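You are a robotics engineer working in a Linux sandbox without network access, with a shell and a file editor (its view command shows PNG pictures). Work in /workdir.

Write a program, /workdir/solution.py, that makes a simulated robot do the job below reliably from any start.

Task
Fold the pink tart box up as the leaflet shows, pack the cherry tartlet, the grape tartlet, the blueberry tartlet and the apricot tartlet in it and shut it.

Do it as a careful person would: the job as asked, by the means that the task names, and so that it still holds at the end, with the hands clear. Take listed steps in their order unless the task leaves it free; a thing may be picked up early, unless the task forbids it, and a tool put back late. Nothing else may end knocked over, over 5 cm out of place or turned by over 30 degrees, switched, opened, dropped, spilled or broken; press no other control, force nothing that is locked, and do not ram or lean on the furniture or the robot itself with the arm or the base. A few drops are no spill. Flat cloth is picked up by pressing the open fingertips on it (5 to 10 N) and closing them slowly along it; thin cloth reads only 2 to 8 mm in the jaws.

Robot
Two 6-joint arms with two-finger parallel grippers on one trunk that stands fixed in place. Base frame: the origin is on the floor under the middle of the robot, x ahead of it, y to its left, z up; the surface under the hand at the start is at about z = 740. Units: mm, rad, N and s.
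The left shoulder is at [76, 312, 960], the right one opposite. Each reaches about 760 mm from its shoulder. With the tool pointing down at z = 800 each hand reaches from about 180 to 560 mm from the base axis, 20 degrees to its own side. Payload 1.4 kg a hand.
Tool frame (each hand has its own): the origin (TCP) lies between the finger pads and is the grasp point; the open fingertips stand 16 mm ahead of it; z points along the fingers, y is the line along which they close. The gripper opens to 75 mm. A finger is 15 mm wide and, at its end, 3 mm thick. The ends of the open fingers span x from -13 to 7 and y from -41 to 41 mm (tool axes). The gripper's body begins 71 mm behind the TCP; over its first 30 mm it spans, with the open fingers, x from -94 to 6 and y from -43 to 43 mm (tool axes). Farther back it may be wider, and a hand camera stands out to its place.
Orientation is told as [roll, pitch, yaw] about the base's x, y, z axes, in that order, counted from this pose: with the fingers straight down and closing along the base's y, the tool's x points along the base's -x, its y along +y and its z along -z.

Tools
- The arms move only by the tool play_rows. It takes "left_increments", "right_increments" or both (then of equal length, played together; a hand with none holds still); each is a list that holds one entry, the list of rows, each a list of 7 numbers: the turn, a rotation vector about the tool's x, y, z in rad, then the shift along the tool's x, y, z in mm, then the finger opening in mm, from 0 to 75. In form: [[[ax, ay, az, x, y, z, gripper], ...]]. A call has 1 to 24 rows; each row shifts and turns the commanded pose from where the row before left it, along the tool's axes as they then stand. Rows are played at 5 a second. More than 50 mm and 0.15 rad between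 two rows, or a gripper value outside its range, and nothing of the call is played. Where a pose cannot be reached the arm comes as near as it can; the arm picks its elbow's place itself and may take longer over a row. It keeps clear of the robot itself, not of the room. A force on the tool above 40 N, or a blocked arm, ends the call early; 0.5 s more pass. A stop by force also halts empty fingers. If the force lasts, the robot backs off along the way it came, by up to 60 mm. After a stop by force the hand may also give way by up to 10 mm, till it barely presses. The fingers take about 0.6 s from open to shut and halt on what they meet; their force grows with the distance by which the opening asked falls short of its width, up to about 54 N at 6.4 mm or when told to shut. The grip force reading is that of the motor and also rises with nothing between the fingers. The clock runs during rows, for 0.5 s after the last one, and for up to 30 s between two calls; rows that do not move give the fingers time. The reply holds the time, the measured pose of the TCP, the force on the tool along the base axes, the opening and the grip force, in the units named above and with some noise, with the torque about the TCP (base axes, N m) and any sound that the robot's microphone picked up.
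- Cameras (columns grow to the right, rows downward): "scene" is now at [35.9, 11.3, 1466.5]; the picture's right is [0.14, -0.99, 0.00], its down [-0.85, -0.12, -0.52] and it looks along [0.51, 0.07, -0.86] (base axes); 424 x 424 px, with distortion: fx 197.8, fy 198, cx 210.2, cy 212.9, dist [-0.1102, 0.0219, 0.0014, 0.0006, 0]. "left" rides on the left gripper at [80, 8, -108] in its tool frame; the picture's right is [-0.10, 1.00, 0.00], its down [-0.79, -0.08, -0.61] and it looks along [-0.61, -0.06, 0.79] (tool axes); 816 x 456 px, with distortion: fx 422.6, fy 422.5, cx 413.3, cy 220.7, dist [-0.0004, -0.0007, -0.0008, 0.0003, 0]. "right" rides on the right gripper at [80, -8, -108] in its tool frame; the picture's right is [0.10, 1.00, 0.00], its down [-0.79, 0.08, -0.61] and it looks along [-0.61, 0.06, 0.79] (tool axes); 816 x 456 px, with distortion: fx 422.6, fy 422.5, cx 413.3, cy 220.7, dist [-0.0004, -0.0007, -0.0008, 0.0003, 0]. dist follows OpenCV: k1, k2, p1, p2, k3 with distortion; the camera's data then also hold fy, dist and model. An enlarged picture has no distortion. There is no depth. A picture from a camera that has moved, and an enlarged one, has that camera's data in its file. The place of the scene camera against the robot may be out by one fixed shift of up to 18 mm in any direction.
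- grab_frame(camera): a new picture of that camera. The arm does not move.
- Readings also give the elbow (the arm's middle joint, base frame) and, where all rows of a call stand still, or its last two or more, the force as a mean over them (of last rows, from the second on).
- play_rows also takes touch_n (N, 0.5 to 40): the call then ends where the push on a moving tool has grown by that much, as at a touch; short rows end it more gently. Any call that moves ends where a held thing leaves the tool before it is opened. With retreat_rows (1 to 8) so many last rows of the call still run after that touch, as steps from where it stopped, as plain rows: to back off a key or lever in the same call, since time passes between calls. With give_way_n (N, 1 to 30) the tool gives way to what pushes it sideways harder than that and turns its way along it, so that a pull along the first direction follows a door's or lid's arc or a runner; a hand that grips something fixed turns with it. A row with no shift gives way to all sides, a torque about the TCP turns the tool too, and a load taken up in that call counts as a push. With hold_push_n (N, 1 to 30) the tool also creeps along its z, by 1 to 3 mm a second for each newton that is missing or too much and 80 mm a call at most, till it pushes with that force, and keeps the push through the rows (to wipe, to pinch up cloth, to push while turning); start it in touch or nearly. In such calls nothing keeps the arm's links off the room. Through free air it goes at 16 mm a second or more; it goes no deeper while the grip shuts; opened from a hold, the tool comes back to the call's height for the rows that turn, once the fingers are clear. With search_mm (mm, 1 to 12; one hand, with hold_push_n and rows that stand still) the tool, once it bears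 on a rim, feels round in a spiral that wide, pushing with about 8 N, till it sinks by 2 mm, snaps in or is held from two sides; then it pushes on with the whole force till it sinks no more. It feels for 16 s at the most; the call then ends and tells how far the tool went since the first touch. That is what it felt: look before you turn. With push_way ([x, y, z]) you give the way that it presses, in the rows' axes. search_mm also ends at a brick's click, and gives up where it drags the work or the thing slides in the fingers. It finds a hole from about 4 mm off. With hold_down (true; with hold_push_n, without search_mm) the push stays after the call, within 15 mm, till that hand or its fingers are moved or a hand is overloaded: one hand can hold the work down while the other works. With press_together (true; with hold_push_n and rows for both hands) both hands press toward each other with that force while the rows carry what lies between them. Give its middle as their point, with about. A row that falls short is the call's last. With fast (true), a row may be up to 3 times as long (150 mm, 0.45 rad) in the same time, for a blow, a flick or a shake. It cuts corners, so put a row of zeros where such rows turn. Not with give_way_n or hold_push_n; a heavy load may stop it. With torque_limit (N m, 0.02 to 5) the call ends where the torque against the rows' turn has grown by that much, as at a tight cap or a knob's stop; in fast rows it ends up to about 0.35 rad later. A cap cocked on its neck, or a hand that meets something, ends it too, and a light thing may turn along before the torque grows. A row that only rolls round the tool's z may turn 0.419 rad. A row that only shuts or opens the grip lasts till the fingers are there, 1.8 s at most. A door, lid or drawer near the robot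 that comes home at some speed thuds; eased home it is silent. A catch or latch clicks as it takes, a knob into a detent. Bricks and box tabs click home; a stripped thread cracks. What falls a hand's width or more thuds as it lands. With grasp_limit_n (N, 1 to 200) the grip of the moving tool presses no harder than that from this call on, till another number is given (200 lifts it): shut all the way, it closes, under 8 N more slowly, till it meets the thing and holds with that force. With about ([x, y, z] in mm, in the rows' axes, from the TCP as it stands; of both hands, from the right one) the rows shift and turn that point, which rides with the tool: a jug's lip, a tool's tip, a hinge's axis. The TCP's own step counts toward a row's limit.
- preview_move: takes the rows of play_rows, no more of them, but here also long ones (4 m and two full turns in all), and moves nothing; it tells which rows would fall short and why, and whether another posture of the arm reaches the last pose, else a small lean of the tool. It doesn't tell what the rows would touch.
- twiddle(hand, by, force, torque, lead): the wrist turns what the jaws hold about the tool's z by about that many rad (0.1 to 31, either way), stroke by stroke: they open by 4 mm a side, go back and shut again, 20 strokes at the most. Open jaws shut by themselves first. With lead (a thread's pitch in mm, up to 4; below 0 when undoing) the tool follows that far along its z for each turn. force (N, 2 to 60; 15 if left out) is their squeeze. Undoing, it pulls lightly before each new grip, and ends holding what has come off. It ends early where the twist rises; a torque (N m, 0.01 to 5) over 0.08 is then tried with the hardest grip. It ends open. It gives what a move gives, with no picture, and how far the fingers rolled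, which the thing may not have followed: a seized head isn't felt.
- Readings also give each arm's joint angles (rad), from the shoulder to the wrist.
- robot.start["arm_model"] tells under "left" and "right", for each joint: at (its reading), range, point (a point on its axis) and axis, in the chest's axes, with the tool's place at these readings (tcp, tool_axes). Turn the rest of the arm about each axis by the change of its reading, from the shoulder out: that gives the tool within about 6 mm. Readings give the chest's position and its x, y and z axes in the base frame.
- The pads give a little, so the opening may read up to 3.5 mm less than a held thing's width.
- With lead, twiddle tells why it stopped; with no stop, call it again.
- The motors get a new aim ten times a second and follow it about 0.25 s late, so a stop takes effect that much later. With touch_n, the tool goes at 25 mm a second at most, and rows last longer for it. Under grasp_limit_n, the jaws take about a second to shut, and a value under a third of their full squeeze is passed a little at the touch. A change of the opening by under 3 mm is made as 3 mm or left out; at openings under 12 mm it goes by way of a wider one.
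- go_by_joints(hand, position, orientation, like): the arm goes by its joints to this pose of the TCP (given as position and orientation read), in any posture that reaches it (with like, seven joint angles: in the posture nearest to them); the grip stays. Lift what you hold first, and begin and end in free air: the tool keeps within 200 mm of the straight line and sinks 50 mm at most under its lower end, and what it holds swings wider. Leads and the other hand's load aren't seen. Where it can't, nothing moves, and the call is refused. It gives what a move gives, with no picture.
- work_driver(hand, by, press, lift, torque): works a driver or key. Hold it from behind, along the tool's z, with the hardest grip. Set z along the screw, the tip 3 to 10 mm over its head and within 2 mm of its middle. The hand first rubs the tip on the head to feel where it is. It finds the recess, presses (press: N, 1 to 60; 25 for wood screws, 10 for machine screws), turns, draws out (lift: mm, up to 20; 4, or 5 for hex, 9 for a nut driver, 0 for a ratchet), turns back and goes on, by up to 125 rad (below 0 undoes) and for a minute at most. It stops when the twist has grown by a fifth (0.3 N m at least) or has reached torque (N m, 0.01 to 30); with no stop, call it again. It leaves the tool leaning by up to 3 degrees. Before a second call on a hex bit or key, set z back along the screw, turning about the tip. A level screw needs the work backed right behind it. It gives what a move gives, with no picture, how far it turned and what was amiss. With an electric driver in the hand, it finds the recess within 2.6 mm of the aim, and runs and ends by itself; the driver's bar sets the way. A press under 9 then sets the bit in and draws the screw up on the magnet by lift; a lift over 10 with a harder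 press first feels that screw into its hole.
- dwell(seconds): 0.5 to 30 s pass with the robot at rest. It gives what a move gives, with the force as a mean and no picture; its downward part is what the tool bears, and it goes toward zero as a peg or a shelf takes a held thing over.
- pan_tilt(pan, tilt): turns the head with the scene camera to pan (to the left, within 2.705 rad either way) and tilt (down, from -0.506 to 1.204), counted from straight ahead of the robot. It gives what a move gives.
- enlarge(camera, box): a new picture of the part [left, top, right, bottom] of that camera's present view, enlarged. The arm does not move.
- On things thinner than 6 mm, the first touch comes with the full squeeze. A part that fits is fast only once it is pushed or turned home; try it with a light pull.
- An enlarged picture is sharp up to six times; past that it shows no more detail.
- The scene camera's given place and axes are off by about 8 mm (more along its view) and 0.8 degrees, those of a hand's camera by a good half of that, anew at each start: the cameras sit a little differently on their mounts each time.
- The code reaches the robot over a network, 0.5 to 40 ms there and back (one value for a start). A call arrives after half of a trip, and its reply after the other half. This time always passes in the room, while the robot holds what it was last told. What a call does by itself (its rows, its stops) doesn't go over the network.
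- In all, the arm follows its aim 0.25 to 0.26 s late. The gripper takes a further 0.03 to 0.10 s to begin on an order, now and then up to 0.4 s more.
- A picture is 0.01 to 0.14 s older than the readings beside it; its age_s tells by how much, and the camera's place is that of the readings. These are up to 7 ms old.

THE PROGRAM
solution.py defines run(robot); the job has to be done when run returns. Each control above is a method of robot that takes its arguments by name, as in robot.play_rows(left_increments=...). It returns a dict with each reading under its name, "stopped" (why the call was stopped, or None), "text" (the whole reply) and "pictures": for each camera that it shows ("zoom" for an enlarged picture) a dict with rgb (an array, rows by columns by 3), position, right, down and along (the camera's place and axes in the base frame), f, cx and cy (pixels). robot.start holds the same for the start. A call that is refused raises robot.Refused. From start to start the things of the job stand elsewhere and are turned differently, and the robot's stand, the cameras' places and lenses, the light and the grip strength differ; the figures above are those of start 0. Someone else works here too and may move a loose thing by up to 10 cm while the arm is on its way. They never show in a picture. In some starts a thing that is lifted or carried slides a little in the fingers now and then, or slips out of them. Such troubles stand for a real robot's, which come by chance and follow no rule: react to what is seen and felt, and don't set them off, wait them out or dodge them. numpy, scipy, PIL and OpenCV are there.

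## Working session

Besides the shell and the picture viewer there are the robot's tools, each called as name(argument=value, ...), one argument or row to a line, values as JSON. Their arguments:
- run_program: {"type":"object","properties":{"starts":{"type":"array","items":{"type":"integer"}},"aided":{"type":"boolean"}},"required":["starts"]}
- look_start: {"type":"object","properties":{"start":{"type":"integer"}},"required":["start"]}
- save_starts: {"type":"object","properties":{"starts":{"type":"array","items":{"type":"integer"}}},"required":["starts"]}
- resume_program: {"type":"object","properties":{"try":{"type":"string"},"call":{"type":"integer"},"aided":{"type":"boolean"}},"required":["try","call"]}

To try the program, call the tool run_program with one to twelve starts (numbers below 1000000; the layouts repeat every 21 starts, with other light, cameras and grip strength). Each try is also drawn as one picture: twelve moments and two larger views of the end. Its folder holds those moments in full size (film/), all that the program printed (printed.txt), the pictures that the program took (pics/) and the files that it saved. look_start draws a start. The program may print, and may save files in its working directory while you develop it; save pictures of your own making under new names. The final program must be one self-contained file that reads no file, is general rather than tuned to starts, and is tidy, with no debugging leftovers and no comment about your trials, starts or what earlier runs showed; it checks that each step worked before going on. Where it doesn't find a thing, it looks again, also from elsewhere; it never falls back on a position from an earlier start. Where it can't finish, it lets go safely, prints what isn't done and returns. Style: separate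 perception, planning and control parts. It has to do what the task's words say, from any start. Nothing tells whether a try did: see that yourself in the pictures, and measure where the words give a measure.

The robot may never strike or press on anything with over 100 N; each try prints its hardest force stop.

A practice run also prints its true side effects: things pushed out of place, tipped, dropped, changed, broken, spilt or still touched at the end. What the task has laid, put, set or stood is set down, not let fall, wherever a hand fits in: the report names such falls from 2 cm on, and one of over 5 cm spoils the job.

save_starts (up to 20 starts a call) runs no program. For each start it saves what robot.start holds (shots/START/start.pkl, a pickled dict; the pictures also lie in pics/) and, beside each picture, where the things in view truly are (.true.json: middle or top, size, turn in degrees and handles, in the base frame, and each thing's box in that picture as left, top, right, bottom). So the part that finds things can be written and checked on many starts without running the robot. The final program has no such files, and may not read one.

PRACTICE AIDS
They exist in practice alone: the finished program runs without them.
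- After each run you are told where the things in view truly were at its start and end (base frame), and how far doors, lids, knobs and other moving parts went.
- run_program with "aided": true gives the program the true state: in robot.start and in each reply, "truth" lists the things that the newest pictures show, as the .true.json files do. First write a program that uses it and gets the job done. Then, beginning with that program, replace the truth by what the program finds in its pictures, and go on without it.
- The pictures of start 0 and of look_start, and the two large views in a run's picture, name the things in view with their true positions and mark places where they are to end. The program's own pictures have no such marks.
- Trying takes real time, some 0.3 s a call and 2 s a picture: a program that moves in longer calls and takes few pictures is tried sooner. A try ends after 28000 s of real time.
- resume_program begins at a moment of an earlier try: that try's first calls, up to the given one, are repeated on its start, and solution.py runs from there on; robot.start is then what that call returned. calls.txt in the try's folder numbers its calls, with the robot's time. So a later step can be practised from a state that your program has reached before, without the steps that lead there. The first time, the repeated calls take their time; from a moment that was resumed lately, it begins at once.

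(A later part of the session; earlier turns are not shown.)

run_program(
  starts=[51,53,56,68,69,75,78,81],
  aided=true,
)

```text
start 51: the program ran to its end; ended at 1129 s after 693 calls; force stops 0; side effects: cherry tartlet broken; apricot tartlet broken; picture: runs/082_start51/film.png
truly, at the start (base frame, mm): pink tart box middle [460.0, -91.0, 742.0], turned 180.0 degrees; cherry tartlet middle [421.0, 183.0, 762.0], turned 53.0 degrees; pink tart box inside top [460.0, -93.0, 743.0], turned 180.0 degrees; grape tartlet middle [473.0, 251.0, 762.0], turned 76.0 degrees; blueberry tartlet middle [342.0, 244.0, 762.0], turned 99.0 degrees; apricot tartlet middle [394.0, 312.0, 762.0], turned 122.0 degrees; pastry board middle [407.0, 248.0, 746.0], turned 53.0 degrees; pink tart box right side middle [354.0, -91.0, 742.0], turned to -0.0 degrees (shut 90.0, open 0.0); pink tart box right front ear middle [354.0, 21.0, 741.0], turned to 0.0 degrees (shut 90.0, open 0.0); pink tart box inner wall middle [460.0, 75.0, 741.0], turned to -0.0 degrees (shut 90.0, open 0.0); pink tart box wall top middle [460.0, 48.0, 741.0], turned to -0.0 degrees (shut 90.0, open 0.0); pink tart box right back ear middle [354.0, -202.0, 742.0], turned to -0.0 degrees (shut 90.0, open 0.0); pink tart box front wall middle [460.0, 20.0, 741.0], turned to 0.0 degrees (shut 90.0, open 0.0); pink tart box back wall middle [460.0, -203.0, 742.0], turned to -0.0 degrees (shut 90.0, open 0.0); pink tart box left front ear middle [566.0, 21.0, 741.0], turned to 0.0 degrees (shut 90.0, open 0.0); pink tart box right lid wing middle [364.0, -312.0, 741.0], turned to 0.0 degrees (shut 90.0, open 0.0)
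truly, at the end (base frame, mm): pink tart box middle [370.0, -120.0, 741.0], turned 179.0 degrees; pink tart box inside top [370.0, -122.0, 743.0], turned 179.0 degrees; pink tart box right back ear middle [314.0, -202.0, 766.0], turned to 89.5 degrees (shut 90.0, open 0.0); pink tart box back wall middle [368.0, -207.0, 766.0], turned to 87.9 degrees (shut 90.0, open 0.0); pastry board middle [408.0, 248.0, 746.0], turned 52.0 degrees; pink tart box right lid wing middle [295.0, -123.0, 768.0], turned to 95.4 degrees (shut 90.0, open 0.0); pink tart box right side middle [289.0, -118.0, 766.0], turned to 90.0 degrees (shut 90.0, open 0.0); pink tart box lid middle [370.0, -127.0, 787.0], turned to 94.4 degrees (shut 90.0, open 0.0); pink tart box left lid wing middle [447.0, -126.0, 768.0], turned to 90.1 degrees (shut 90.0, open 0.0); pink tart box left side middle [452.0, -122.0, 766.0], turned to 89.6 degrees (shut 90.0, open 0.0); pink tart box right front ear middle [319.0, -36.0, 766.0], turned to 89.6 degrees (shut 90.0, open 0.0); pink tart box wall top middle [372.0, -36.0, 791.0], turned to 89.3 degrees (shut 90.0, open 0.0)
truly, parts that move: pink tart box right side turns from 90 (shut) to 0 (open) degrees: -0 at the start, -0 to 161 on the way, 90 at the end; pink tart box right front ear turns from 90 (shut) to 0 (open) degrees: 0 at the start, -78.8 to 148.2 on the way, 89.6 at the end; pink tart box inner wall turns from 90 (shut) to 0 (open) degrees: -0 at the start, -0 to 111.2 on the way, 89.9 at the end; pink tart box wall top turns from 90 (shut) to 0 (open) degrees: -0 at the start, -0.2 to 98.3 on the way, 89.3 at the end; pink tart box right back ear turns from 90 (shut) to 0 (open) degrees: -0 at the start, -78.8 to 152.2 on the way, 89.5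 at the end; pink tart box front wall turns from 90 (shut) to 0 (open) degrees: 0 at the start, 0 to 91.2 on the way, 89.4 at the end; pink tart box back wall turns from 90 (shut) to 0 (open) degrees: -0 at the start, -0.9 to 90.5 on the way, 87.9 at the end; pink tart box left front ear turns from 90 (shut) to 0 (open) degrees: 0 at the start, -17.1 to 150.9 on the way, 89.6 at the end

start 53: the program ran to its end; ended at 1798 s after 1096 calls; force stops 3, the hardest at 40 N; side effects: cherry tartlet broken; apricot tartlet broken; tb board was pushed out of place; picture: runs/082_start53/film.png
truly, at the start (base frame, mm): pink tart box middle [360.0, -191.0, 742.0], turned 180.0 degrees; cherry tartlet middle [347.0, 256.0, 762.0], turned 153.0 degrees; pink tart box inside top [360.0, -193.0, 743.0], turned 180.0 degrees; grape tartlet middle [270.0, 296.0, 762.0], turned 176.0 degrees; blueberry tartlet middle [301.0, 167.0, 762.0], turned -161.0 degrees; apricot tartlet middle [224.0, 207.0, 762.0], turned -138.0 degrees; pink tart box front wall middle [360.0, -80.0, 741.0], turned to 0.0 degrees (shut 90.0, open 0.0); pink tart box wall top middle [360.0, -52.0, 741.0], turned to -0.0 degrees (shut 90.0, open 0.0); pink tart box inner wall middle [360.0, -25.0, 741.0], turned to -0.0 degrees (shut 90.0, open 0.0); pink tart box right front ear middle [254.0, -79.0, 741.0], turned to 0.0 degrees (shut 90.0, open 0.0); pastry board middle [286.0, 231.0, 746.0], turned 153.0 degrees; pink tart box right side middle [254.0, -191.0, 742.0], turned to -0.0 degrees (shut 90.0, open 0.0); pink tart box left front ear middle [466.0, -79.0, 741.0], turned to 0.0 degrees (shut 90.0, open 0.0); pink tart box left side middle [466.0, -191.0,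 742.0], turned to -0.0 degrees (shut 90.0, open 0.0); pink tart box back wall middle [360.0, -303.0, 742.0], turned to -0.0 degrees (shut 90.0, open 0.0); pink tart box right back ear middle [254.0, -302.0, 742.0], turned to -0.0 degrees (shut 90.0, open 0.0)
truly, at the end (base frame, mm): pink tart box middle [392.0, -125.0, 741.0], turned 180.0 degrees; cherry tartlet middle [489.0, 200.0, 762.0], turned 168.0 degrees; pink tart box inside top [392.0, -127.0, 743.0], turned 180.0 degrees; grape tartlet middle [360.0, -96.0, 753.0], turned 143.0 degrees; blueberry tartlet middle [357.0, -169.0, 753.0], turned 124.0 degrees; apricot tartlet middle [431.0, -166.0, 753.0], turned -109.0 degrees; pink tart box lid flap middle [391.0, -385.0, 881.0], turned to 60.3 degrees (shut 90.0, open 0.0); pink tart box right lid wing middle [314.0, -311.0, 833.0], turned to 90.0 degrees (shut 90.0, open 0.0); pink tart box lid middle [391.0, -320.0, 815.0], turned to -0.1 degrees (shut 90.0, open 0.0); pink tart box left lid wing middle [468.0, -312.0, 833.0], turned to 89.9 degrees (shut 90.0, open 0.0); pink tart box right back ear middle [337.0, -210.0, 766.0], turned to 85.4 degrees (shut 90.0, open 0.0); pink tart box back wall middle [391.0, -232.0, 755.0], turned to 34.3 degrees (shut 90.0, open 0.0); pink tart box left back ear middle [446.0, -209.0, 766.0], turned to 89.4 degrees (shut 90.0, open 0.0); pink tart box right side middle [310.0, -125.0, 766.0], turned to 89.9 degrees (shut 90.0, open 0.0); pastry board middle [452.0, 193.0, 746.0], turned 139.0 degrees; pink tart box left side middle [474.0, -125.0, 766.0], turned to 89.2 degrees (shut 90.0, open 0.0)
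truly, parts that move: pink tart box front wall turns from 90 (shut) to 0 (open) degrees: 0 at the start, 0 to 90.6 on the way, 89.4 at the end; pink tart box wall top turns from 90 (shut) to 0 (open) degrees: -0 at the start, -0.2 to 98.2 on the way, 89.6 at the end; pink tart box inner wall turns from 90 (shut) to 0 (open) degrees: -0 at the start, -0 to 111.3 on the way, 89.6 at the end; pink tart box right front ear turns from 90 (shut) to 0 (open) degrees: 0 at the start, -77.2 to 151.3 on the way, 89.6 at the end; pink tart box right side turns from 90 (shut) to 0 (open) degrees: -0 at the start, -0 to 160.6 on the way, 89.9 at the end; pink tart box left front ear turns from 90 (shut) to 0 (open) degrees: 0 at the start, -26 to 156 on the way, 89.6 at the end; pink tart box left side turns from 90 (shut) to 0 (open) degrees: -0 at the start, -0 to 145.7 on the way, 89.2 at the end; pink tart box back wall turns from 90 (shut) to 0 (open) degrees: -0 at the start, -0.7 to 34.7 on the way, 34.3 at the end

start 56: the program ran to its end; ended at 1134 s after 706 calls; force stops 1, the hardest at 40 N; side effects: none; picture: runs/082_start56/film.png
truly, at the start (base frame, mm): pink tart box middle [410.0, -241.0, 742.0], turned 180.0 degrees; cherry tartlet middle [373.0, 181.0, 762.0], turned 164.0 degrees; pink tart box inside top [410.0, -243.0, 743.0], turned 180.0 degrees; grape tartlet middle [290.0, 205.0, 762.0], turned -173.0 degrees; blueberry tartlet middle [345.0, 85.0, 762.0], turned -150.0 degrees; apricot tartlet middle [262.0, 109.0, 762.0], turned -127.0 degrees; pink tart box right side middle [304.0, -241.0, 742.0], turned to -0.0 degrees (shut 90.0, open 0.0); pink tart box right front ear middle [304.0, -129.0, 741.0],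 turned to 0.0 degrees (shut 90.0, open 0.0); pink tart box front wall middle [410.0, -130.0, 741.0], turned to 0.0 degrees (shut 90.0, open 0.0); pastry board middle [317.0, 145.0, 746.0], turned 164.0 degrees; pink tart box wall top middle [410.0, -102.0, 741.0], turned to -0.0 degrees (shut 90.0, open 0.0); pink tart box inner wall middle [410.0, -75.0, 741.0], turned to -0.0 degrees (shut 90.0, open 0.0); pink tart box right back ear middle [304.0, -352.0, 742.0], turned to -0.0 degrees (shut 90.0, open 0.0); pink tart box back wall middle [410.0, -353.0, 742.0], turned to -0.0 degrees (shut 90.0, open 0.0); pink tart box left side middle [516.0, -242.0, 742.0], turned to -0.0 degrees (shut 90.0, open 0.0); pink tart box left front ear middle [516.0, -129.0, 741.0], turned to 0.0 degrees (shut 90.0, open 0.0)
truly, at the end (base frame, mm): pink tart box middle [376.0, -138.0, 741.0], turned 180.0 degrees; pink tart box inside top [376.0, -140.0, 743.0], turned 180.0 degrees; pink tart box right back ear middle [322.0, -221.0, 766.0], turned to 89.5 degrees (shut 90.0, open 0.0); pink tart box back wall middle [376.0, -226.0, 766.0], turned to 87.6 degrees (shut 90.0, open 0.0); pink tart box right lid wing middle [301.0, -143.0, 768.0], turned to 94.3 degrees (shut 90.0, open 0.0); pink tart box right side middle [295.0, -138.0, 766.0], turned to 90.4 degrees (shut 90.0, open 0.0); pastry board middle [317.0, 145.0, 746.0], turned 164.0 degrees; pink tart box lid middle [376.0, -145.0, 787.0], turned to 94.7 degrees (shut 90.0, open 0.0); pink tart box left lid wing middle [453.0, -143.0, 768.0], turned to 90.0 degrees (shut 90.0, open 0.0); pink tart box left side middle [458.0, -138.0, 766.0], turned to 89.8 degrees (shut 90.0, open 0.0); pink tart box right front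 ear middle [324.0, -55.0, 766.0], turned to 89.6 degrees (shut 90.0, open 0.0); pink tart box wall top middle [376.0, -55.0, 790.0], turned to 90.8 degrees (shut 90.0, open 0.0); pink tart box lid flap middle [376.0, -63.0, 764.0], turned to 85.0 degrees (shut 90.0, open 0.0); pink tart box inner wall middle [376.0, -58.0, 766.0], turned to 88.3 degrees (shut 90.0, open 0.0); pink tart box front wall middle [376.0, -51.0, 766.0], turned to 89.4 degrees (shut 90.0, open 0.0)
truly, parts that move: pink tart box right side turns from 90 (shut) to 0 (open) degrees: -0 at the start, -0 to 160.8 on the way, 90.4 at the end; pink tart box right front ear turns from 90 (shut) to 0 (open) degrees: 0 at the start, -78.1 to 158.2 on the way, 89.6 at the end; pink tart box front wall turns from 90 (shut) to 0 (open) degrees: 0 at the start, 0 to 91.3 on the way, 89.4 at the end; pink tart box wall top turns from 90 (shut) to 0 (open) degrees: -0 at the start, -0.2 to 98.3 on the way, 90.8 at the end; pink tart box inner wall turns from 90 (shut) to 0 (open) degrees: -0 at the start, -0 to 109.3 on the way, 88.3 at the end; pink tart box right back ear turns from 90 (shut) to 0 (open) degrees: -0 at the start, -78 to 150.3 on the way, 89.5 at the end; pink tart box back wall turns from 90 (shut) to 0 (open) degrees: -0 at the start, -0.9 to 90.5 on the way, 87.6 at the end; pink tart box left side turns from 90 (shut) to 0 (open) degrees: -0 at the start, -0 to 142.4 on the way, 89.8 at the end

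start 68: the program ran to its end; ended at 1058 s after 671 calls; force stops 0; side effects: grape tartlet broken; blueberry tartlet broken; picture: runs/082_start68/film.png
truly, at the start (base frame, mm): pink tart box middle [460.0, -291.0, 742.0], turned 180.0 degrees; cherry tartlet middle [388.0, 201.0, 762.0], turned -144.0 degrees; pink tart box inside top [460.0, -293.0, 743.0], turned 180.0 degrees; grape tartlet middle [318.0, 150.0, 762.0], turned -121.0 degrees; blueberry tartlet middle [446.0, 119.0, 762.0], turned -98.0 degrees; apricot tartlet middle [376.0, 69.0, 762.0], turned -75.0 degrees; pastry board middle [382.0, 135.0, 746.0], turned -144.0 degrees; pink tart box right front ear middle [354.0, -179.0, 741.0], turned to 0.0 degrees (shut 90.0, open 0.0); pink tart box right side middle [354.0, -291.0, 742.0], turned to -0.0 degrees (shut 90.0, open 0.0); pink tart box wall top middle [460.0, -152.0, 741.0], turned to -0.0 degrees (shut 90.0, open 0.0); pink tart box front wall middle [460.0, -180.0, 741.0], turned to 0.0 degrees (shut 90.0, open 0.0); pink tart box inner wall middle [460.0, -125.0, 741.0], turned to -0.0 degrees (shut 90.0, open 0.0); pink tart box right back ear middle [354.0, -402.0, 742.0], turned to -0.0 degrees (shut 90.0, open 0.0); pink tart box left front ear middle [566.0, -179.0, 741.0], turned to 0.0 degrees (shut 90.0, open 0.0); pink tart box back wall middle [460.0, -403.0, 742.0], turned to -0.0 degrees (shut 90.0, open 0.0); pink tart box left side middle [566.0, -292.0, 742.0], turned to -0.0 degrees (shut 90.0, open 0.0)
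truly, at the end (base frame, mm): pink tart box middle [364.0, -157.0, 741.0], turned 180.0 degrees; pink tart box inside top [364.0, -159.0, 743.0], turned 180.0 degrees; pink tart box right back ear middle [309.0, -240.0, 766.0], turned to 89.4 degrees (shut 90.0, open 0.0); pink tart box back wall middle [363.0, -245.0, 766.0], turned to 87.6 degrees (shut 90.0, open 0.0); pink tart box right lid wing middle [288.0, -161.0, 768.0], turned to 95.1 degrees (shut 90.0, open 0.0); pink tart box right side middle [282.0, -157.0, 766.0], turned to 90.1 degrees (shut 90.0, open 0.0); pink tart box lid middle [364.0, -164.0, 787.0], turned to 94.7 degrees (shut 90.0, open 0.0); pastry board middle [382.0, 135.0, 746.0], turned -144.0 degrees; pink tart box left lid wing middle [440.0, -162.0, 768.0], turned to 91.1 degrees (shut 90.0, open 0.0); pink tart box left side middle [445.0, -158.0, 766.0], turned to 89.7 degrees (shut 90.0, open 0.0); pink tart box wall top middle [364.0, -74.0, 791.0], turned to 90.1 degrees (shut 90.0, open 0.0); pink tart box lid flap middle [364.0, -82.0, 764.0], turned to 85.0 degrees (shut 90.0, open 0.0); pink tart box inner wall middle [364.0, -77.0, 766.0], turned to 89.1 degrees (shut 90.0, open 0.0); pink tart box front wall middle [364.0, -70.0, 766.0], turned to 89.4 degrees (shut 90.0, open 0.0)
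truly, parts that move: pink tart box right front ear turns from 90 (shut) to 0 (open) degrees: 0 at the start, -78.9 to 153.5 on the way, 89.6 at the end; pink tart box right side turns from 90 (shut) to 0 (open) degrees: -0 at the start, -0 to 161 on the way, 90.1 at the end; pink tart box wall top turns from 90 (shut) to 0 (open) degrees: -0 at the start, -0.2 to 98.3 on the way, 90.1 at the end; pink tart box front wall turns from 90 (shut) to 0 (open) degrees: 0 at the start, 0 to 91.2 on the way, 89.4 at the end; pink tart box inner wall turns from 90 (shut) to 0 (open) degrees: -0 at the start, -0 to 111.1 on the way, 89.1 at the end; pink tart box right back ear turns from 90 (shut) to 0 (open) degrees: -0 at the start, -78.9 to 154.4 on the way, 89.4 at the end; pink tart box left front ear turns from 90 (shut) to 0 (open) degrees: 0 at the start, -17.9 to 159.2 on the way, 89.6 at the end; pink tart box back wall turns from 90 (shut) to 0 (open) degrees: -0 at the start, -1.1 to 90.5 on the way, 87.6 at the end

start 69: the program ran to its end; ended at 1808 s after 1080 calls; force stops 2, the hardest at 40 N; side effects: blueberry tartlet broken; tb board was pushed out of place; picture: runs/082_start69/film.png
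truly, at the start (base frame, mm): pink tart box middle [410.0, -92.0, 742.0], turned -180.0 degrees; cherry tartlet middle [359.0, 411.0, 762.0], turned -124.0 degrees; pink tart box inside top [410.0, -94.0, 743.0], turned -180.0 degrees; grape tartlet middle [311.0, 340.0, 762.0], turned -101.0 degrees; blueberry tartlet middle [442.0, 356.0, 762.0], turned -78.0 degrees; apricot tartlet middle [394.0, 284.0, 762.0], turned -55.0 degrees; pink tart box right front ear middle [304.0, 20.0, 741.0], turned to 0.0 degrees (shut 90.0, open 0.0); pink tart box right side middle [304.0, -92.0, 742.0], turned to -0.0 degrees (shut 90.0, open 0.0); pastry board middle [377.0, 348.0, 746.0], turned -124.0 degrees; pink tart box front wall middle [410.0, 19.0, 741.0], turned to 0.0 degrees (shut 90.0, open 0.0); pink tart box wall top middle [410.0, 47.0, 741.0], turned to -0.0 degrees (shut 90.0, open 0.0); pink tart box right back ear middle [304.0, -203.0, 742.0], turned to -0.0 degrees (shut 90.0, open 0.0); pink tart box inner wall middle [409.0, 74.0, 741.0], turned to -0.0 degrees (shut 90.0, open 0.0); pink tart box back wall middle [410.0, -204.0, 742.0], turned to -0.0 degrees (shut 90.0, open 0.0); pink tart box left front ear middle [516.0, 20.0, 741.0], turned to 0.0 degrees (shut 90.0, open 0.0); pink tart box left side middle [516.0, -92.0, 742.0], turned to -0.0 degrees (shut 90.0, open 0.0)
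truly, at the end (base frame, mm): pink tart box middle [384.0, -122.0, 741.0], turned -179.0 degrees; cherry tartlet middle [412.0, -96.0, 753.0], turned 136.0 degrees; pink tart box inside top [384.0, -124.0, 743.0], turned -179.0 degrees; grape tartlet middle [354.0, -98.0, 753.0], turned -137.0 degrees; blueberry tartlet middle [496.0, 258.0, 762.0], turned -112.0 degrees; apricot tartlet middle [425.0, -164.0, 753.0], turned -86.0 degrees; pink tart box lid flap middle [387.0, -385.0, 877.0], turned to 61.8 degrees (shut 90.0, open 0.0); pink tart box right lid wing middle [311.0, -311.0, 831.0], turned to 94.7 degrees (shut 90.0, open 0.0); pink tart box lid middle [386.0, -318.0, 813.0], turned to -0.9 degrees (shut 90.0, open 0.0); pink tart box left lid wing middle [463.0, -309.0, 831.0], turned to 90.3 degrees (shut 90.0, open 0.0); pink tart box right back ear middle [331.0, -207.0, 766.0], turned to 87.0 degrees (shut 90.0, open 0.0); pink tart box back wall middle [385.0, -229.0, 755.0], turned to 33.7 degrees (shut 90.0, open 0.0); pink tart box left back ear middle [439.0, -205.0, 766.0], turned to 88.0 degrees (shut 90.0, open 0.0); pastry board middle [492.0, 306.0, 746.0], turned -125.0 degrees; pink tart box right side middle [303.0, -123.0, 766.0], turned to 90.4 degrees (shut 90.0, open 0.0); pink tart box left side middle [466.0, -121.0, 766.0], turned to 89.6 degrees (shut 90.0, open 0.0)
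truly, parts that move: pink tart box right front ear turns from 90 (shut) to 0 (open) degrees: 0 at the start, -78.9 to 148 on the way, 89.6 at the end; pink tart box right side turns from 90 (shut) to 0 (open) degrees: -0 at the start, -0 to 161.4 on the way, 90.4 at the end; pink tart box front wall turns from 90 (shut) to 0 (open) degrees: 0 at the start, -0.8 to 90.9 on the way, 89.4 at the end; pink tart box wall top turns from 90 (shut) to 0 (open) degrees: -0 at the start, -0.2 to 98.2 on the way, 91.8 at the end; pink tart box right back ear turns from 90 (shut) to 0 (open) degrees: -0 at the start, -78.9 to 155 on the way, 87 at the end; pink tart box inner wall turns from 90 (shut) to 0 (open) degrees: -0 at the start, -0 to 110.3 on the way, 87.3 at the end; pink tart box back wall turns from 90 (shut) to 0 (open) degrees: -0 at the start, -0.8 to 34 on the way, 33.7 at the end; pink tart box left front ear turns from 90 (shut) to 0 (open) degrees: 0 at the start, -19.1 to 159.6 on the way, 89.6 at the end

start 75: the program ran to its end; ended at 1457 s after 844 calls; force stops 0; side effects: grape tartlet broken; blueberry tartlet broken; picture: runs/082_start75/film.png
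truly, at the start (base frame, mm): pink tart box middle [510.0, -142.0, 742.0], turned 180.0 degrees; cherry tartlet middle [628.0, 162.0, 762.0], turned 96.0 degrees; pink tart box inside top [510.0, -143.0, 743.0], turned 180.0 degrees; grape tartlet middle [619.0, 248.0, 762.0], turned 119.0 degrees; blueberry tartlet middle [528.0, 151.0, 762.0], turned 142.0 degrees; apricot tartlet middle [519.0, 237.0, 762.0], turned 165.0 degrees; pink tart box right front ear middle [404.0, -29.0, 741.0], turned to 0.0 degrees (shut 90.0, open 0.0); pink tart box right side middle [404.0, -141.0, 742.0], turned to -0.0 degrees (shut 90.0, open 0.0); pink tart box right back ear middle [404.0, -252.0, 742.0], turned to -0.0 degrees (shut 90.0, open 0.0); pink tart box front wall middle [510.0, -30.0, 741.0], turned to 0.0 degrees (shut 90.0, open 0.0); pink tart box wall top middle [510.0, -2.0, 741.0], turned to -0.0 degrees (shut 90.0, open 0.0); pink tart box inner wall middle [510.0, 25.0, 741.0], turned to -0.0 degrees (shut 90.0, open 0.0); pink tart box back wall middle [510.0, -253.0, 742.0], turned to -0.0 degrees (shut 90.0, open 0.0); pink tart box right lid wing middle [414.0, -362.0, 741.0], turned to 0.0 degrees (shut 90.0, open 0.0); pink tart box left front ear middle [616.0, -29.0, 741.0], turned to 0.0 degrees (shut 90.0, open 0.0); pink tart box left side middle [616.0, -142.0, 742.0], turned to -0.0 degrees (shut 90.0, open 0.0)
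truly, at the end (base frame, mm): pink tart box middle [379.0, -132.0, 741.0], turned 179.0 degrees; cherry tartlet middle [412.0, -109.0, 753.0], turned 35.0 degrees; pink tart box inside top [379.0, -134.0, 743.0], turned 179.0 degrees; grape tartlet middle [352.0, -101.0, 753.0], turned 130.0 degrees; blueberry tartlet middle [484.0, 131.0, 750.0], turned 101.0 degrees; apricot tartlet middle [415.0, -171.0, 753.0], turned 128.0 degrees; pink tart box lid flap middle [374.0, -401.0, 870.0], turned to 61.5 degrees (shut 90.0, open 0.0); pink tart box right lid wing middle [300.0, -323.0, 826.0], turned to 95.4 degrees (shut 90.0, open 0.0); pink tart box lid middle [375.0, -331.0, 808.0], turned to -1.4 degrees (shut 90.0, open 0.0); pink tart box left lid wing middle [452.0, -326.0, 826.0], turned to 90.1 degrees (shut 90.0, open 0.0); pink tart box right back ear middle [324.0, -216.0, 766.0], turned to 86.4 degrees (shut 90.0, open 0.0); pink tart box back wall middle [377.0, -240.0, 754.0], turned to 31.7 degrees (shut 90.0, open 0.0); pink tart box left back ear middle [431.0, -215.0, 766.0], turned to 92.5 degrees (shut 90.0, open 0.0); pink tart box right side middle [298.0, -131.0, 766.0], turned to 90.8 degrees (shut 90.0, open 0.0); pink tart box left side middle [460.0, -134.0, 766.0], turned to 90.5 degrees (shut 90.0, open 0.0); pink tart box wall top middle [381.0, -49.0, 790.0], turned to 91.1 degrees (shut 90.0, open 0.0)
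truly, parts that move: pink tart box right front ear turns from 90 (shut) to 0 (open) degrees: 0 at the start, -78.9 to 146.6 on the way, 89.6 at the end; pink tart box right side turns from 90 (shut) to 0 (open) degrees: -0 at the start, -0 to 161.4 on the way, 90.8 at the end; pink tart box right back ear turns from 90 (shut) to 0 (open) degrees: -0 at the start, -78.9 to 151.4 on the way, 86.4 at the end; pink tart box front wall turns from 90 (shut) to 0 (open) degrees: 0 at the start, 0 to 90.6 on the way, 89.4 at the end; pink tart box wall top turns from 90 (shut) to 0 (open) degrees: -0 at the start, -0.2 to 98.3 on the way, 91.1 at the end; pink tart box inner wall turns from 90 (shut) to 0 (open) degrees: -0 at the start, -0 to 111.6 on the way, 88 at the end; pink tart box back wall turns from 90 (shut) to 0 (open) degrees: -0 at the start, -0.7 to 34.5 on the way, 31.7 at the end; pink tart box right lid wing turns from 90 (shut) to 0 (open) degrees: 0 at the start, 0 to 165 on the way, 95.4 at the end

start 78: the program ran to its end; ended at 1769 s after 1082 calls; force stops 1, the hardest at 40 N; side effects: cherry tartlet broken; blueberry tartlet broken; tb board was pushed out of place; picture: runs/082_start78/film.png
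truly, at the start (base frame, mm): pink tart box middle [510.0, -192.0, 742.0], turned 180.0 degrees; cherry tartlet middle [494.0, 230.0, 762.0], turned 148.0 degrees; pink tart box inside top [510.0, -193.0, 743.0], turned 180.0 degrees; grape tartlet middle [421.0, 276.0, 762.0], turned 171.0 degrees; blueberry tartlet middle [440.0, 146.0, 762.0], turned -166.0 degrees; apricot tartlet middle [367.0, 192.0, 762.0], turned -143.0 degrees; pastry board middle [431.0, 211.0, 746.0], turned 148.0 degrees; pink tart box right front ear middle [404.0, -79.0, 741.0], turned to 0.0 degrees (shut 90.0, open 0.0); pink tart box right side middle [404.0, -191.0, 742.0], turned to -0.0 degrees (shut 90.0, open 0.0); pink tart box front wall middle [510.0, -80.0, 741.0], turned to 0.0 degrees (shut 90.0, open 0.0); pink tart box wall top middle [510.0, -52.0, 741.0], turned to -0.0 degrees (shut 90.0, open 0.0); pink tart box inner wall middle [510.0, -25.0, 741.0], turned to -0.0 degrees (shut 90.0, open 0.0); pink tart box right back ear middle [404.0, -302.0, 742.0], turned to -0.0 degrees (shut 90.0, open 0.0); pink tart box back wall middle [510.0, -303.0, 742.0], turned to -0.0 degrees (shut 90.0, open 0.0); pink tart box left front ear middle [616.0, -79.0, 741.0], turned to 0.0 degrees (shut 90.0, open 0.0); pink tart box left side middle [616.0, -192.0, 742.0], turned to -0.0 degrees (shut 90.0, open 0.0)
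truly, at the end (base frame, mm): pink tart box middle [379.0, -129.0, 741.0], turned 179.0 degrees; cherry tartlet middle [492.0, 173.0, 762.0], turned 139.0 degrees; pink tart box inside top [379.0, -131.0, 743.0], turned 179.0 degrees; grape tartlet middle [350.0, -104.0, 753.0], turned 137.0 degrees; blueberry tartlet middle [347.0, -167.0, 753.0], turned 112.0 degrees; apricot tartlet middle [414.0, -168.0, 753.0], turned -162.0 degrees; pink tart box lid flap middle [374.0, -393.0, 876.0], turned to 61.3 degrees (shut 90.0, open 0.0); pink tart box right lid wing middle [300.0, -316.0, 830.0], turned to 95.0 degrees (shut 90.0, open 0.0); pink tart box lid middle [375.0, -325.0, 812.0], turned to -0.7 degrees (shut 90.0, open 0.0); pink tart box left lid wing middle [453.0, -320.0, 830.0], turned to 89.7 degrees (shut 90.0, open 0.0); pink tart box right back ear middle [324.0, -213.0, 766.0], turned to 85.5 degrees (shut 90.0, open 0.0); pink tart box back wall middle [377.0, -236.0, 755.0], turned to 33.1 degrees (shut 90.0, open 0.0); pink tart box left back ear middle [432.0, -213.0, 766.0], turned to 89.9 degrees (shut 90.0, open 0.0); pink tart box right side middle [298.0, -127.0, 766.0], turned to 90.1 degrees (shut 90.0, open 0.0); pastry board middle [482.0, 198.0, 746.0], turned 145.0 degrees; pink tart box left side middle [461.0, -131.0, 766.0], turned to 89.3 degrees (shut 90.0, open 0.0)
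truly, parts that move: pink tart box right front ear turns from 90 (shut) to 0 (open) degrees: 0 at the start, -78.9 to 155.8 on the way, 89.6 at the end; pink tart box right side turns from 90 (shut) to 0 (open) degrees: -0 at the start, -0 to 161.5 on the way, 90.1 at the end; pink tart box front wall turns from 90 (shut) to 0 (open) degrees: 0 at the start, 0 to 91.2 on the way, 89.4 at the end; pink tart box wall top turns from 90 (shut) to 0 (open) degrees: -0 at the start, -0.2 to 98.4 on the way, 90.9 at the end; pink tart box inner wall turns from 90 (shut) to 0 (open) degrees: -0 at the start, -0 to 110.9 on the way, 88.3 at the end; pink tart box right back ear turns from 90 (shut) to 0 (open) degrees: -0 at the start, -78.9 to 152.4 on the way, 85.5 at the end; pink tart box back wall turns from 90 (shut) to 0 (open) degrees: -0 at the start, -0.9 to 33.3 on the way, 33.1 at the end; pink tart box left front ear turns from 90 (shut) to 0 (open) degrees: 0 at the start, -22.5 to 163.5 on the way, 89.6 at the end

start 81: the program ran to its end; ended at 1676 s after 1002 calls; force stops 0; side effects: cherry tartlet broken; grape tartlet broken; blueberry tartlet broken; tb board was pushed out of place; blueberry tartlet was let fall 4 cm into its place; picture: runs/082_start81/film.png
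truly, at the start (base frame, mm): pink tart box middle [460.0, -141.0, 742.0], turned 180.0 degrees; cherry tartlet middle [408.0, 332.0, 762.0], turned -96.0 degrees; pink tart box inside top [460.0, -143.0, 743.0], turned 180.0 degrees; grape tartlet middle [399.0, 246.0, 762.0], turned -73.0 degrees; blueberry tartlet middle [507.0, 321.0, 762.0], turned -50.0 degrees; apricot tartlet middle [498.0, 236.0, 762.0], turned -27.0 degrees; pink tart box right front ear middle [354.0, -29.0, 741.0], turned to 0.0 degrees (shut 90.0, open 0.0); pink tart box right side middle [354.0, -141.0, 742.0], turned to -0.0 degrees (shut 90.0, open 0.0); pastry board middle [453.0, 284.0, 746.0], turned -96.0 degrees; pink tart box front wall middle [460.0, -30.0, 741.0], turned to 0.0 degrees (shut 90.0, open 0.0); pink tart box wall top middle [460.0, -2.0, 741.0], turned to -0.0 degrees (shut 90.0, open 0.0); pink tart box inner wall middle [460.0, 25.0, 741.0], turned to -0.0 degrees (shut 90.0, open 0.0); pink tart box right back ear middle [354.0, -252.0, 742.0], turned to -0.0 degrees (shut 90.0, open 0.0); pink tart box back wall middle [460.0, -253.0, 742.0], turned to -0.0 degrees (shut 90.0, open 0.0); pink tart box left front ear middle [566.0, -29.0, 741.0], turned to 0.0 degrees (shut 90.0, open 0.0); pink tart box left side middle [566.0, -142.0, 742.0], turned to -0.0 degrees (shut 90.0, open 0.0)
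truly, at the end (base frame, mm): pink tart box middle [382.0, -117.0, 741.0], turned 180.0 degrees; cherry tartlet middle [411.0, -88.0, 753.0], turned 175.0 degrees; pink tart box inside top [382.0, -119.0, 743.0], turned 180.0 degrees; grape tartlet middle [343.0, -74.0, 753.0], turned -101.0 degrees; blueberry tartlet middle [414.0, -7.0, 764.0], turned -98.0 degrees; apricot tartlet middle [420.0, -156.0, 753.0], turned -52.0 degrees; pink tart box lid flap middle [380.0, -383.0, 872.0], turned to 64.5 degrees (shut 90.0, open 0.0); pink tart box right lid wing middle [305.0, -308.0, 828.0], turned to 95.8 degrees (shut 90.0, open 0.0); pink tart box lid middle [381.0, -315.0, 810.0], turned to -1.3 degrees (shut 90.0, open 0.0); pink tart box left lid wing middle [457.0, -309.0, 828.0], turned to 90.2 degrees (shut 90.0, open 0.0); pink tart box right back ear middle [327.0, -202.0, 766.0], turned to 86.0 degrees (shut 90.0, open 0.0); pink tart box back wall middle [381.0, -225.0, 755.0], turned to 32.3 degrees (shut 90.0, open 0.0); pink tart box left back ear middle [435.0, -202.0, 766.0], turned to 87.5 degrees (shut 90.0, open 0.0); pink tart box right side middle [301.0, -117.0, 766.0], turned to 90.5 degrees (shut 90.0, open 0.0); pink tart box left side middle [464.0, -118.0, 766.0], turned to 89.6 degrees (shut 90.0, open 0.0); pink tart box wall top middle [382.0, -34.0, 791.0], turned to 89.8 degrees (shut 90.0, open 0.0)
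truly, parts that move: pink tart box right front ear turns from 90 (shut) to 0 (open) degrees: 0 at the start, -78.9 to 156 on the way, 89.6 at the end; pink tart box right side turns from 90 (shut) to 0 (open) degrees: -0 at the start, -0 to 161.4 on the way, 90.5 at the end; pink tart box front wall turns from 90 (shut) to 0 (open) degrees: 0 at the start, -0.8 to 91.1 on the way, 89.4 at the end; pink tart box wall top turns from 90 (shut) to 0 (open) degrees: -0 at the start, -0.2 to 98.2 on the way, 89.8 at the end; pink tart box inner wall turns from 90 (shut) to 0 (open) degrees: -0 at the start, -0 to 110.9 on the way, 89.4 at the end; pink tart box right back ear turns from 90 (shut) to 0 (open) degrees: -0 at the start, -78.9 to 151.1 on the way, 86 at the end; pink tart box back wall turns from 90 (shut) to 0 (open) degrees: -0 at the start, -0.7 to 34 on the way, 32.3 at the end; pink tart box left front ear turns from 90 (shut) to 0 (open) degrees: 0 at the start, -17 to 156.1 on the way, 89.6 at the end
```

```bash
cd /workdir; for n in 51 68 75; do echo "### $n"; sed -n '/CP.*raise the back wall/,/CP.*pack the\|FAILED/p' runs/082_start$n/out.txt | grep -v '^  look\|^#' | cut -c1-220 | head -60; done; cat tmp/g.py
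```

```text
### 51
== CP 479 t=831 raise the back wall | (391,-188,1)y-1 NS=90 FS=89 NBE=86 FBE=88 back=34 flap=60 NW=96 FW=90 
  tarts#498 h a[390 310 778]e[-4 -2  7] c[418 183 779]e[-3  0  8] b[339 243 780]e[-3 -1  9] g[469 251 778]e[-4  0  7]
  grasp cherry [ 8.44  0.24 -0.31 -1.44]
  tarts#500 l c[419 188 774]e[-2  5  3] g[470 255 774]e[-3  4  3]
  tarts#502 l c[419 188 773]e[-2  5  2]
  held 42.6 40.3 5.6 [420.0, 180.0, 762.0] inbox[ 33.65 306.63  22.  ] tilt0
  over [413.0, -102.0, 817.0] inbox[31.58 24.55 77.  ] tilt1
  down [412.0, -98.0, 753.0] inbox[30.51 28.54 13.  ] tilt0
  tarts#519 l c[414 -99 760]e[ 2 -1 -2]
  set [412.0, -98.0, 753.0] inbox[30.51 28.54 13.  ] tilt0
  grasp grape [ 9.38  0.08 -0.11 -0.64]
  tarts#521 l g[472 256 774]e[-1  5  3]
  tarts#525 l g[472 256 773]e[-1  5  2]
  held 39.4 38.3 5.1 [474.0, 252.0, 762.0] inbox[ 86.39 379.57  22.  ] tilt0
  over [350.0, -101.0, 816.0] inbox[-31.43  24.46  76.  ] tilt1
  down [349.0, -100.0, 753.0] inbox[-32.45  25.44  13.  ] tilt0
  tarts#543 l g[ 356 -100  757]e[ 7  0 -5]
  set [349.0, -100.0, 753.0] inbox[-32.45  25.44  13.  ] tilt0
  grasp blueberry [ 7.97  0.32 -0.2  -1.75]
  tarts#545 l b[339 248 773]e[-3  4  2] a[389 315 773]e[-5  3  2]
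  tarts#549 l b[341 247 773]e[-1  3  2]
  held 45.8 44.4 4.7 [341.0, 245.0, 762.0] inbox[-46.47 370.25  22.  ] tilt1
  over [353.0, -166.0, 815.0] inbox[-27.3  -40.48  75.  ] tilt1
  down [350.0, -163.0, 753.0] inbox[-30.35 -37.54  13.  ] tilt0
  tarts#565 l b[ 354 -158  766]e[4 5 4]
  set [350.0, -163.0, 753.0] inbox[-30.35 -37.54  13.  ] tilt0
  grasp apricot [ 6.9   0.48  0.04 -0.76]
  tarts#567 l a[392 316 772]e[-2  4  1]
  tarts#569 l a[393 316 772]e[-1  4  1]
  held 45.8 46.7 3.1 [393.0, 311.0, 762.0] inbox[  4.37 437.14  22.  ] tilt0
Moving the apricot tartlet: it slipped out of the fingers.
  tarts#582 h a[393 312 771]e[0 1 0]
  grasp apricot [ 6.9   0.48  0.04 -0.76]
  tarts#584 l a[401 315 766]e[ 8  4 -5]
  tarts#588 l a[400 316 768]e[ 7  5 -3]
  held 42.6 41.2 4.6 [395.0, 312.0, 762.0] inbox[  6.35 438.18  22.  ] tilt0
  over [410.0, -159.0, 821.0] inbox[ 29.57 -32.49  81.  ] tilt0
  down [409.0, -156.0, 753.0] inbox[ 28.52 -29.51  13.  ] tilt0
  tarts#604 l a[ 416 -157  760]e[ 7 -1 -2] b[ 353 -158  766]e[3 5 4]
  set [409.0, -156.0, 753.0] inbox[ 28.52 -29.51  13.  ] tilt0
== CP 607 t=1027 pack the tartlets | (381,-126,1)y-1 NS=90 FS=89 NBE=86 FBE=88 back=33 flap=60 NW=96 FW=90 
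### 68
== CP 462 t=779 raise the back wall | (388,-181,1)y3 NS=90 NFE=90 NBE=86 FBE=88 back=35 flap=59 NW=96 FW=91 
  tarts#474 h a[377  73 781]e[ 1  4 10] c[388 203 777]e[0 2 6] g[318 152 781]e[ 0  2 10] b[447 124 778]e[1 5 7]
  grasp cherry [ 8.44  0.24 -0.29 -1.44]
  tarts#476 l c[390 207 774]e[2 6 3] a[384  74 771]e[8 5 0] g[324 153 769]e[ 6  3 -2]
  tarts#480 l c[391 207 773]e[3 6 2] g[324 158 774]e[6 8 3]
  held 42.6 41.8 8.5 [388.0, 202.0, 762.0] inbox[  9.19 333.21  22.  ] tilt0
  over [410.0, -108.0, 819.0] inbox[36.59 23.64 79.  ] tilt2
  down [404.0, -106.0, 753.0] inbox[30.56 25.54 13.  ] tilt1
  tarts#500 l c[411 -98 764]e[8 8 2]
  set [403.0, -106.0, 753.0] inbox[29.56 25.52 13.  ] tilt0
  grasp grape [ 9.23  0.08 -0.49 -0.64]
  tarts#502 l g[321 156 773]e[3 6 2] a[392  68 762]e[16 -1 -9]
  tarts#506 l g[322 156 772]e[4 6 1]
  held 42.6 40.9 5.7 [318.0, 150.0, 762.0] inbox[-59.9 280.   22. ] tilt0
  over [340.0, -105.0, 819.0] inbox[-33.45  25.42  79.  ] tilt1
  down [338.0, -106.0, 753.0] inbox[-35.43  24.39  13.  ] tilt1
  tarts#524 l c[406 -94 770]e[ 3 12  8] g[ 349 -101  758]e[11  4 -4]
  set [338.0, -105.0, 753.0] inbox[-35.45  25.39  13.  ] tilt0
  grasp blueberry [ 7.93  0.32 -0.43 -1.75]
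  tarts#526 l b[451 127 773]e[5 8 2]
  tarts#530 l b[452 126 772]e[6 7 1] a[393 146 771]e[7 5 0]
  held 45.8 46.2 3.3 [445.0, 117.0, 762.0] inbox[ 67.66 249.22  22.  ] tilt0
Moving the blueberry tartlet: it slipped out of the fingers.
  tarts#543 h a[385 143 781]e[-1  2 10] b[445 122 778]e[1 5 7]
  grasp blueberry [ 7.93  0.32 -0.43 -1.75]
  tarts#545 l b[449 125 773]e[5 8 2]
  tarts#549 l b[449 125 773]e[5 8 2]
  held 42.6 41.4 3.7 [444.0, 117.0, 762.0] inbox[ 66.66 249.2   22.  ] tilt0
  over [351.0, -176.0, 821.0] inbox[-21.21 -45.38  81.  ] tilt2
  down [342.0, -166.0, 753.0] inbox[-30.38 -35.54  13.  ] tilt0
  tarts#567 l b[ 349 -167  757]e[ 7 -1 -5]
  set [342.0, -166.0, 753.0] inbox[-30.38 -35.54  13.  ] tilt0
  grasp apricot [ 7.29  0.48 -0.45 -0.76]
  tarts#569 l a[392 146 771]e[6 5 0]
  tarts#573 l a[392 146 771]e[6 5 0]
  held 45.8 45.4 3.4 [386.0, 140.0, 762.0] inbox[  8.27 271.19  22.  ] tilt0
  over [404.0, -166.0, 818.0] inbox[ 31.61 -34.45  78.  ] tilt0
  down [406.0, -166.0, 753.0] inbox[ 33.61 -34.42  13.  ] tilt0
  tarts#590 l a[ 414 -159  766]e[8 9 4] b[ 353 -164  760]e[11  2 -2]
  set [406.0, -168.0, 753.0] inbox[ 33.64 -36.42  13.  ] tilt0
== CP 593 t=966 pack the tartlets | (373,-131,1)y-1 NS=90 FS=90 NBE=86 FBE=88 back=34 flap=59 NW=96 FW=91 
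### 75
== CP 486 t=849 raise the back wall | (402,-182,1)y-3 NS=90 FS=90 NFE=90 NBE=86 FBE=93 back=34 flap=62 NW=95 FW=90 
  tarts#522 h a[518 231 776]e[-1 -6  5] g[615 241 776]e[-4 -7  5] c[624 156 776]e[-4 -6  5] b[526 145 777]e[-2 -6  6]
  grasp cherry [ 7.63  0.48 -0.25 -1.29]
  tarts#524 l g[620 246 774]e[ 1 -2  3] c[627 161 775]e[-1 -1  4]
  tarts#528 l c[627 161 774]e[-1 -1  3]
  held 42.6 41.0 5.2 [629.0, 162.0, 762.0] inbox[246. 284.  22.] tilt0
  over [412.0, -96.0, 814.0] inbox[29. 26. 74.] tilt1
  down [416.0, -99.0, 753.0] inbox[33. 23. 13.] tilt0
  tarts#545 l c[ 417 -105  762]e[ 1 -6  0]
  set [416.0, -99.0, 753.0] inbox[33. 23. 13.] tilt0
  grasp grape [ 7.16  0.4  -0.1   0.11]
  tarts#547 l g[617 247 776]e[-2 -1  5]
  tarts#551 l g[619 247 775]e[ 0 -1  4]
  held 39.4 37.8 4.1 [618.0, 247.0, 762.0] inbox[235. 369.  22.] tilt0
  over [352.0, -98.0, 821.0] inbox[-31.  24.  81.] tilt1
  down [355.0, -94.0, 753.0] inbox[-28.  28.  13.] tilt0
  tarts#570 l c[ 417 -102  767]e[ 1 -2  5] g[373 -93 754]e[18 -1 -8]
  set [355.0, -92.0, 753.0] inbox[-28.  31.  13.] tilt0
  grasp blueberry [ 7.97  0.32 -0.32 -0.25]
  tarts#572 l a[533 236 763]e[14 -1 -8] b[528 150 774]e[ 0 -1  3]
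  tarts#576 l b[529 150 773]e[ 1 -1  2]
  held 39.4 39.2 0.1 [529.0, 153.0, 762.0] inbox[146. 276.  22.] tilt0
Moving the blueberry tartlet: the fingers did not close on it.
  tarts#588 h a[517 231 775]e[-2 -6  4] b[529 146 772]e[ 0 -7  1]
  grasp blueberry [ 7.97  0.32 -0.32 -0.25]
  tarts#590 l a[520 235 774]e[ 1 -2  3] b[550 145 754]e[ 21  -8 -17]
  tarts#594 l b[549 144 758]e[ 20  -9 -13]
  held 39.4 40.0 2.1 [531.0, 151.0, 762.0] inbox[148. 274.  22.] tilt0
Moving the blueberry tartlet: it slipped out of the fingers.
  tarts#608 l c[ 412 -113  766]e[ 0 -4  4]
  tarts#610 l a[509 234 777]e[-11  -1   6] c[ 405 -104  763]e[-7  5  1] b[499 137 772]e[-6 -4  1]
  grasp blueberry [ 7.97  0.32 -0.35 -0.25]
  tarts#612 l a[521 232 774]e[ 1 -3  3] b[529 130 752]e[ 24 -11 -19]
  grasp blueberry [ 7.97  0.32 -0.35 -0.25]
  tarts#615 l a[535 237 762]e[15  2 -9] b[522 134 757]e[ 17  -7 -14]
  tarts#617 l b[526 130 758]e[ 21 -11 -13]
  held 45.8 46.2 2.7 [510.0, 138.0, 762.0] inbox[126.27 272.25  22.  ] tilt0
Moving the blueberry tartlet: it slipped out of the fingers.
  tarts#629 h a[525 224 775]e[-2 -6  4] b[470 115 774]e[-6 -5  7]
  grasp blueberry [ 7.97  0.32 -0.42 -0.25]
  tarts#631 l a[527 228 773]e[ 0 -2  2]
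  tarts#634 l c[ 413 -114  763]e[ 1 -5  1]
  tarts#636 l a[516 230 777]e[-11   0   6] c[ 404 -103  762]e[-8  6  0]
  tarts#638 l c[ 407 -106  762]e[-5  3  0] b[476 119 763]e[ 0 -1 -4] g[345 -87 771]e[-7 14  9]
  grasp blueberry [ 8.27  0.32 -0.41 -0.55]
  tarts#640 l a[527 228 773]e[ 0 -2  2]
  tarts#643 h a[525 224 775]e[-2 -6  4] b[470 115 774]e[-6 -5  7]
  grasp blueberry [ 8.27  0.32 -0.42 -0.55]
  tarts#645 l a[528 228 774]e[ 1 -2  3]
  grasp apricot [ 7.38  0.48 -0.15 -0.76]
  tarts#648 l a[530 228 773]e[ 3 -2  2]
  tarts#652 l a[529 229 772]e[ 2 -1  1]
  held 45.8 44.2 3.5 [527.0, 232.0, 762.0] inbox[141.62 366.53  22.  ] tilt0
  over [421.0, -162.0, 817.0] inbox[ 42.52 -29.26  77.  ] tilt1
  down [415.0, -171.0, 753.0] inbox[ 36.68 -38.37  13.  ] tilt0
  tarts#671 l a[ 414 -173  767]e[-1 -2  5] c[ 412 -112  765]e[ 0 -3  3]
  set [415.0, -171.0, 753.0] inbox[ 36.68 -38.37  13.  ] tilt0
  tarts#675 h b[470 115 774]e[-6 -5  7]
  grasp blueberry [ 8.27  0.32 -0.42 -0.57]
  tarts#677 l
import pickle,sys
L=pickle.load(open(sys.argv[1]+'/log.pkl','rb'))
off=int(sys.argv[4]) if len(sys.argv)>4 else 0
for i in range(int(sys.argv[2]),int(sys.argv[3])+1):
    n,k,r=L[i-1-off]
    rows=k.get('left_increments')
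    print(i,n,len(rows[0]) if rows else '',rows[0][-1][-1] if rows else '',k.get('grasp_limit_n'),'t',r.get('clock'),r.get('left_opening'),r.get('left_grip_force'),r.get('left_position'),r.get('stopped'))
```

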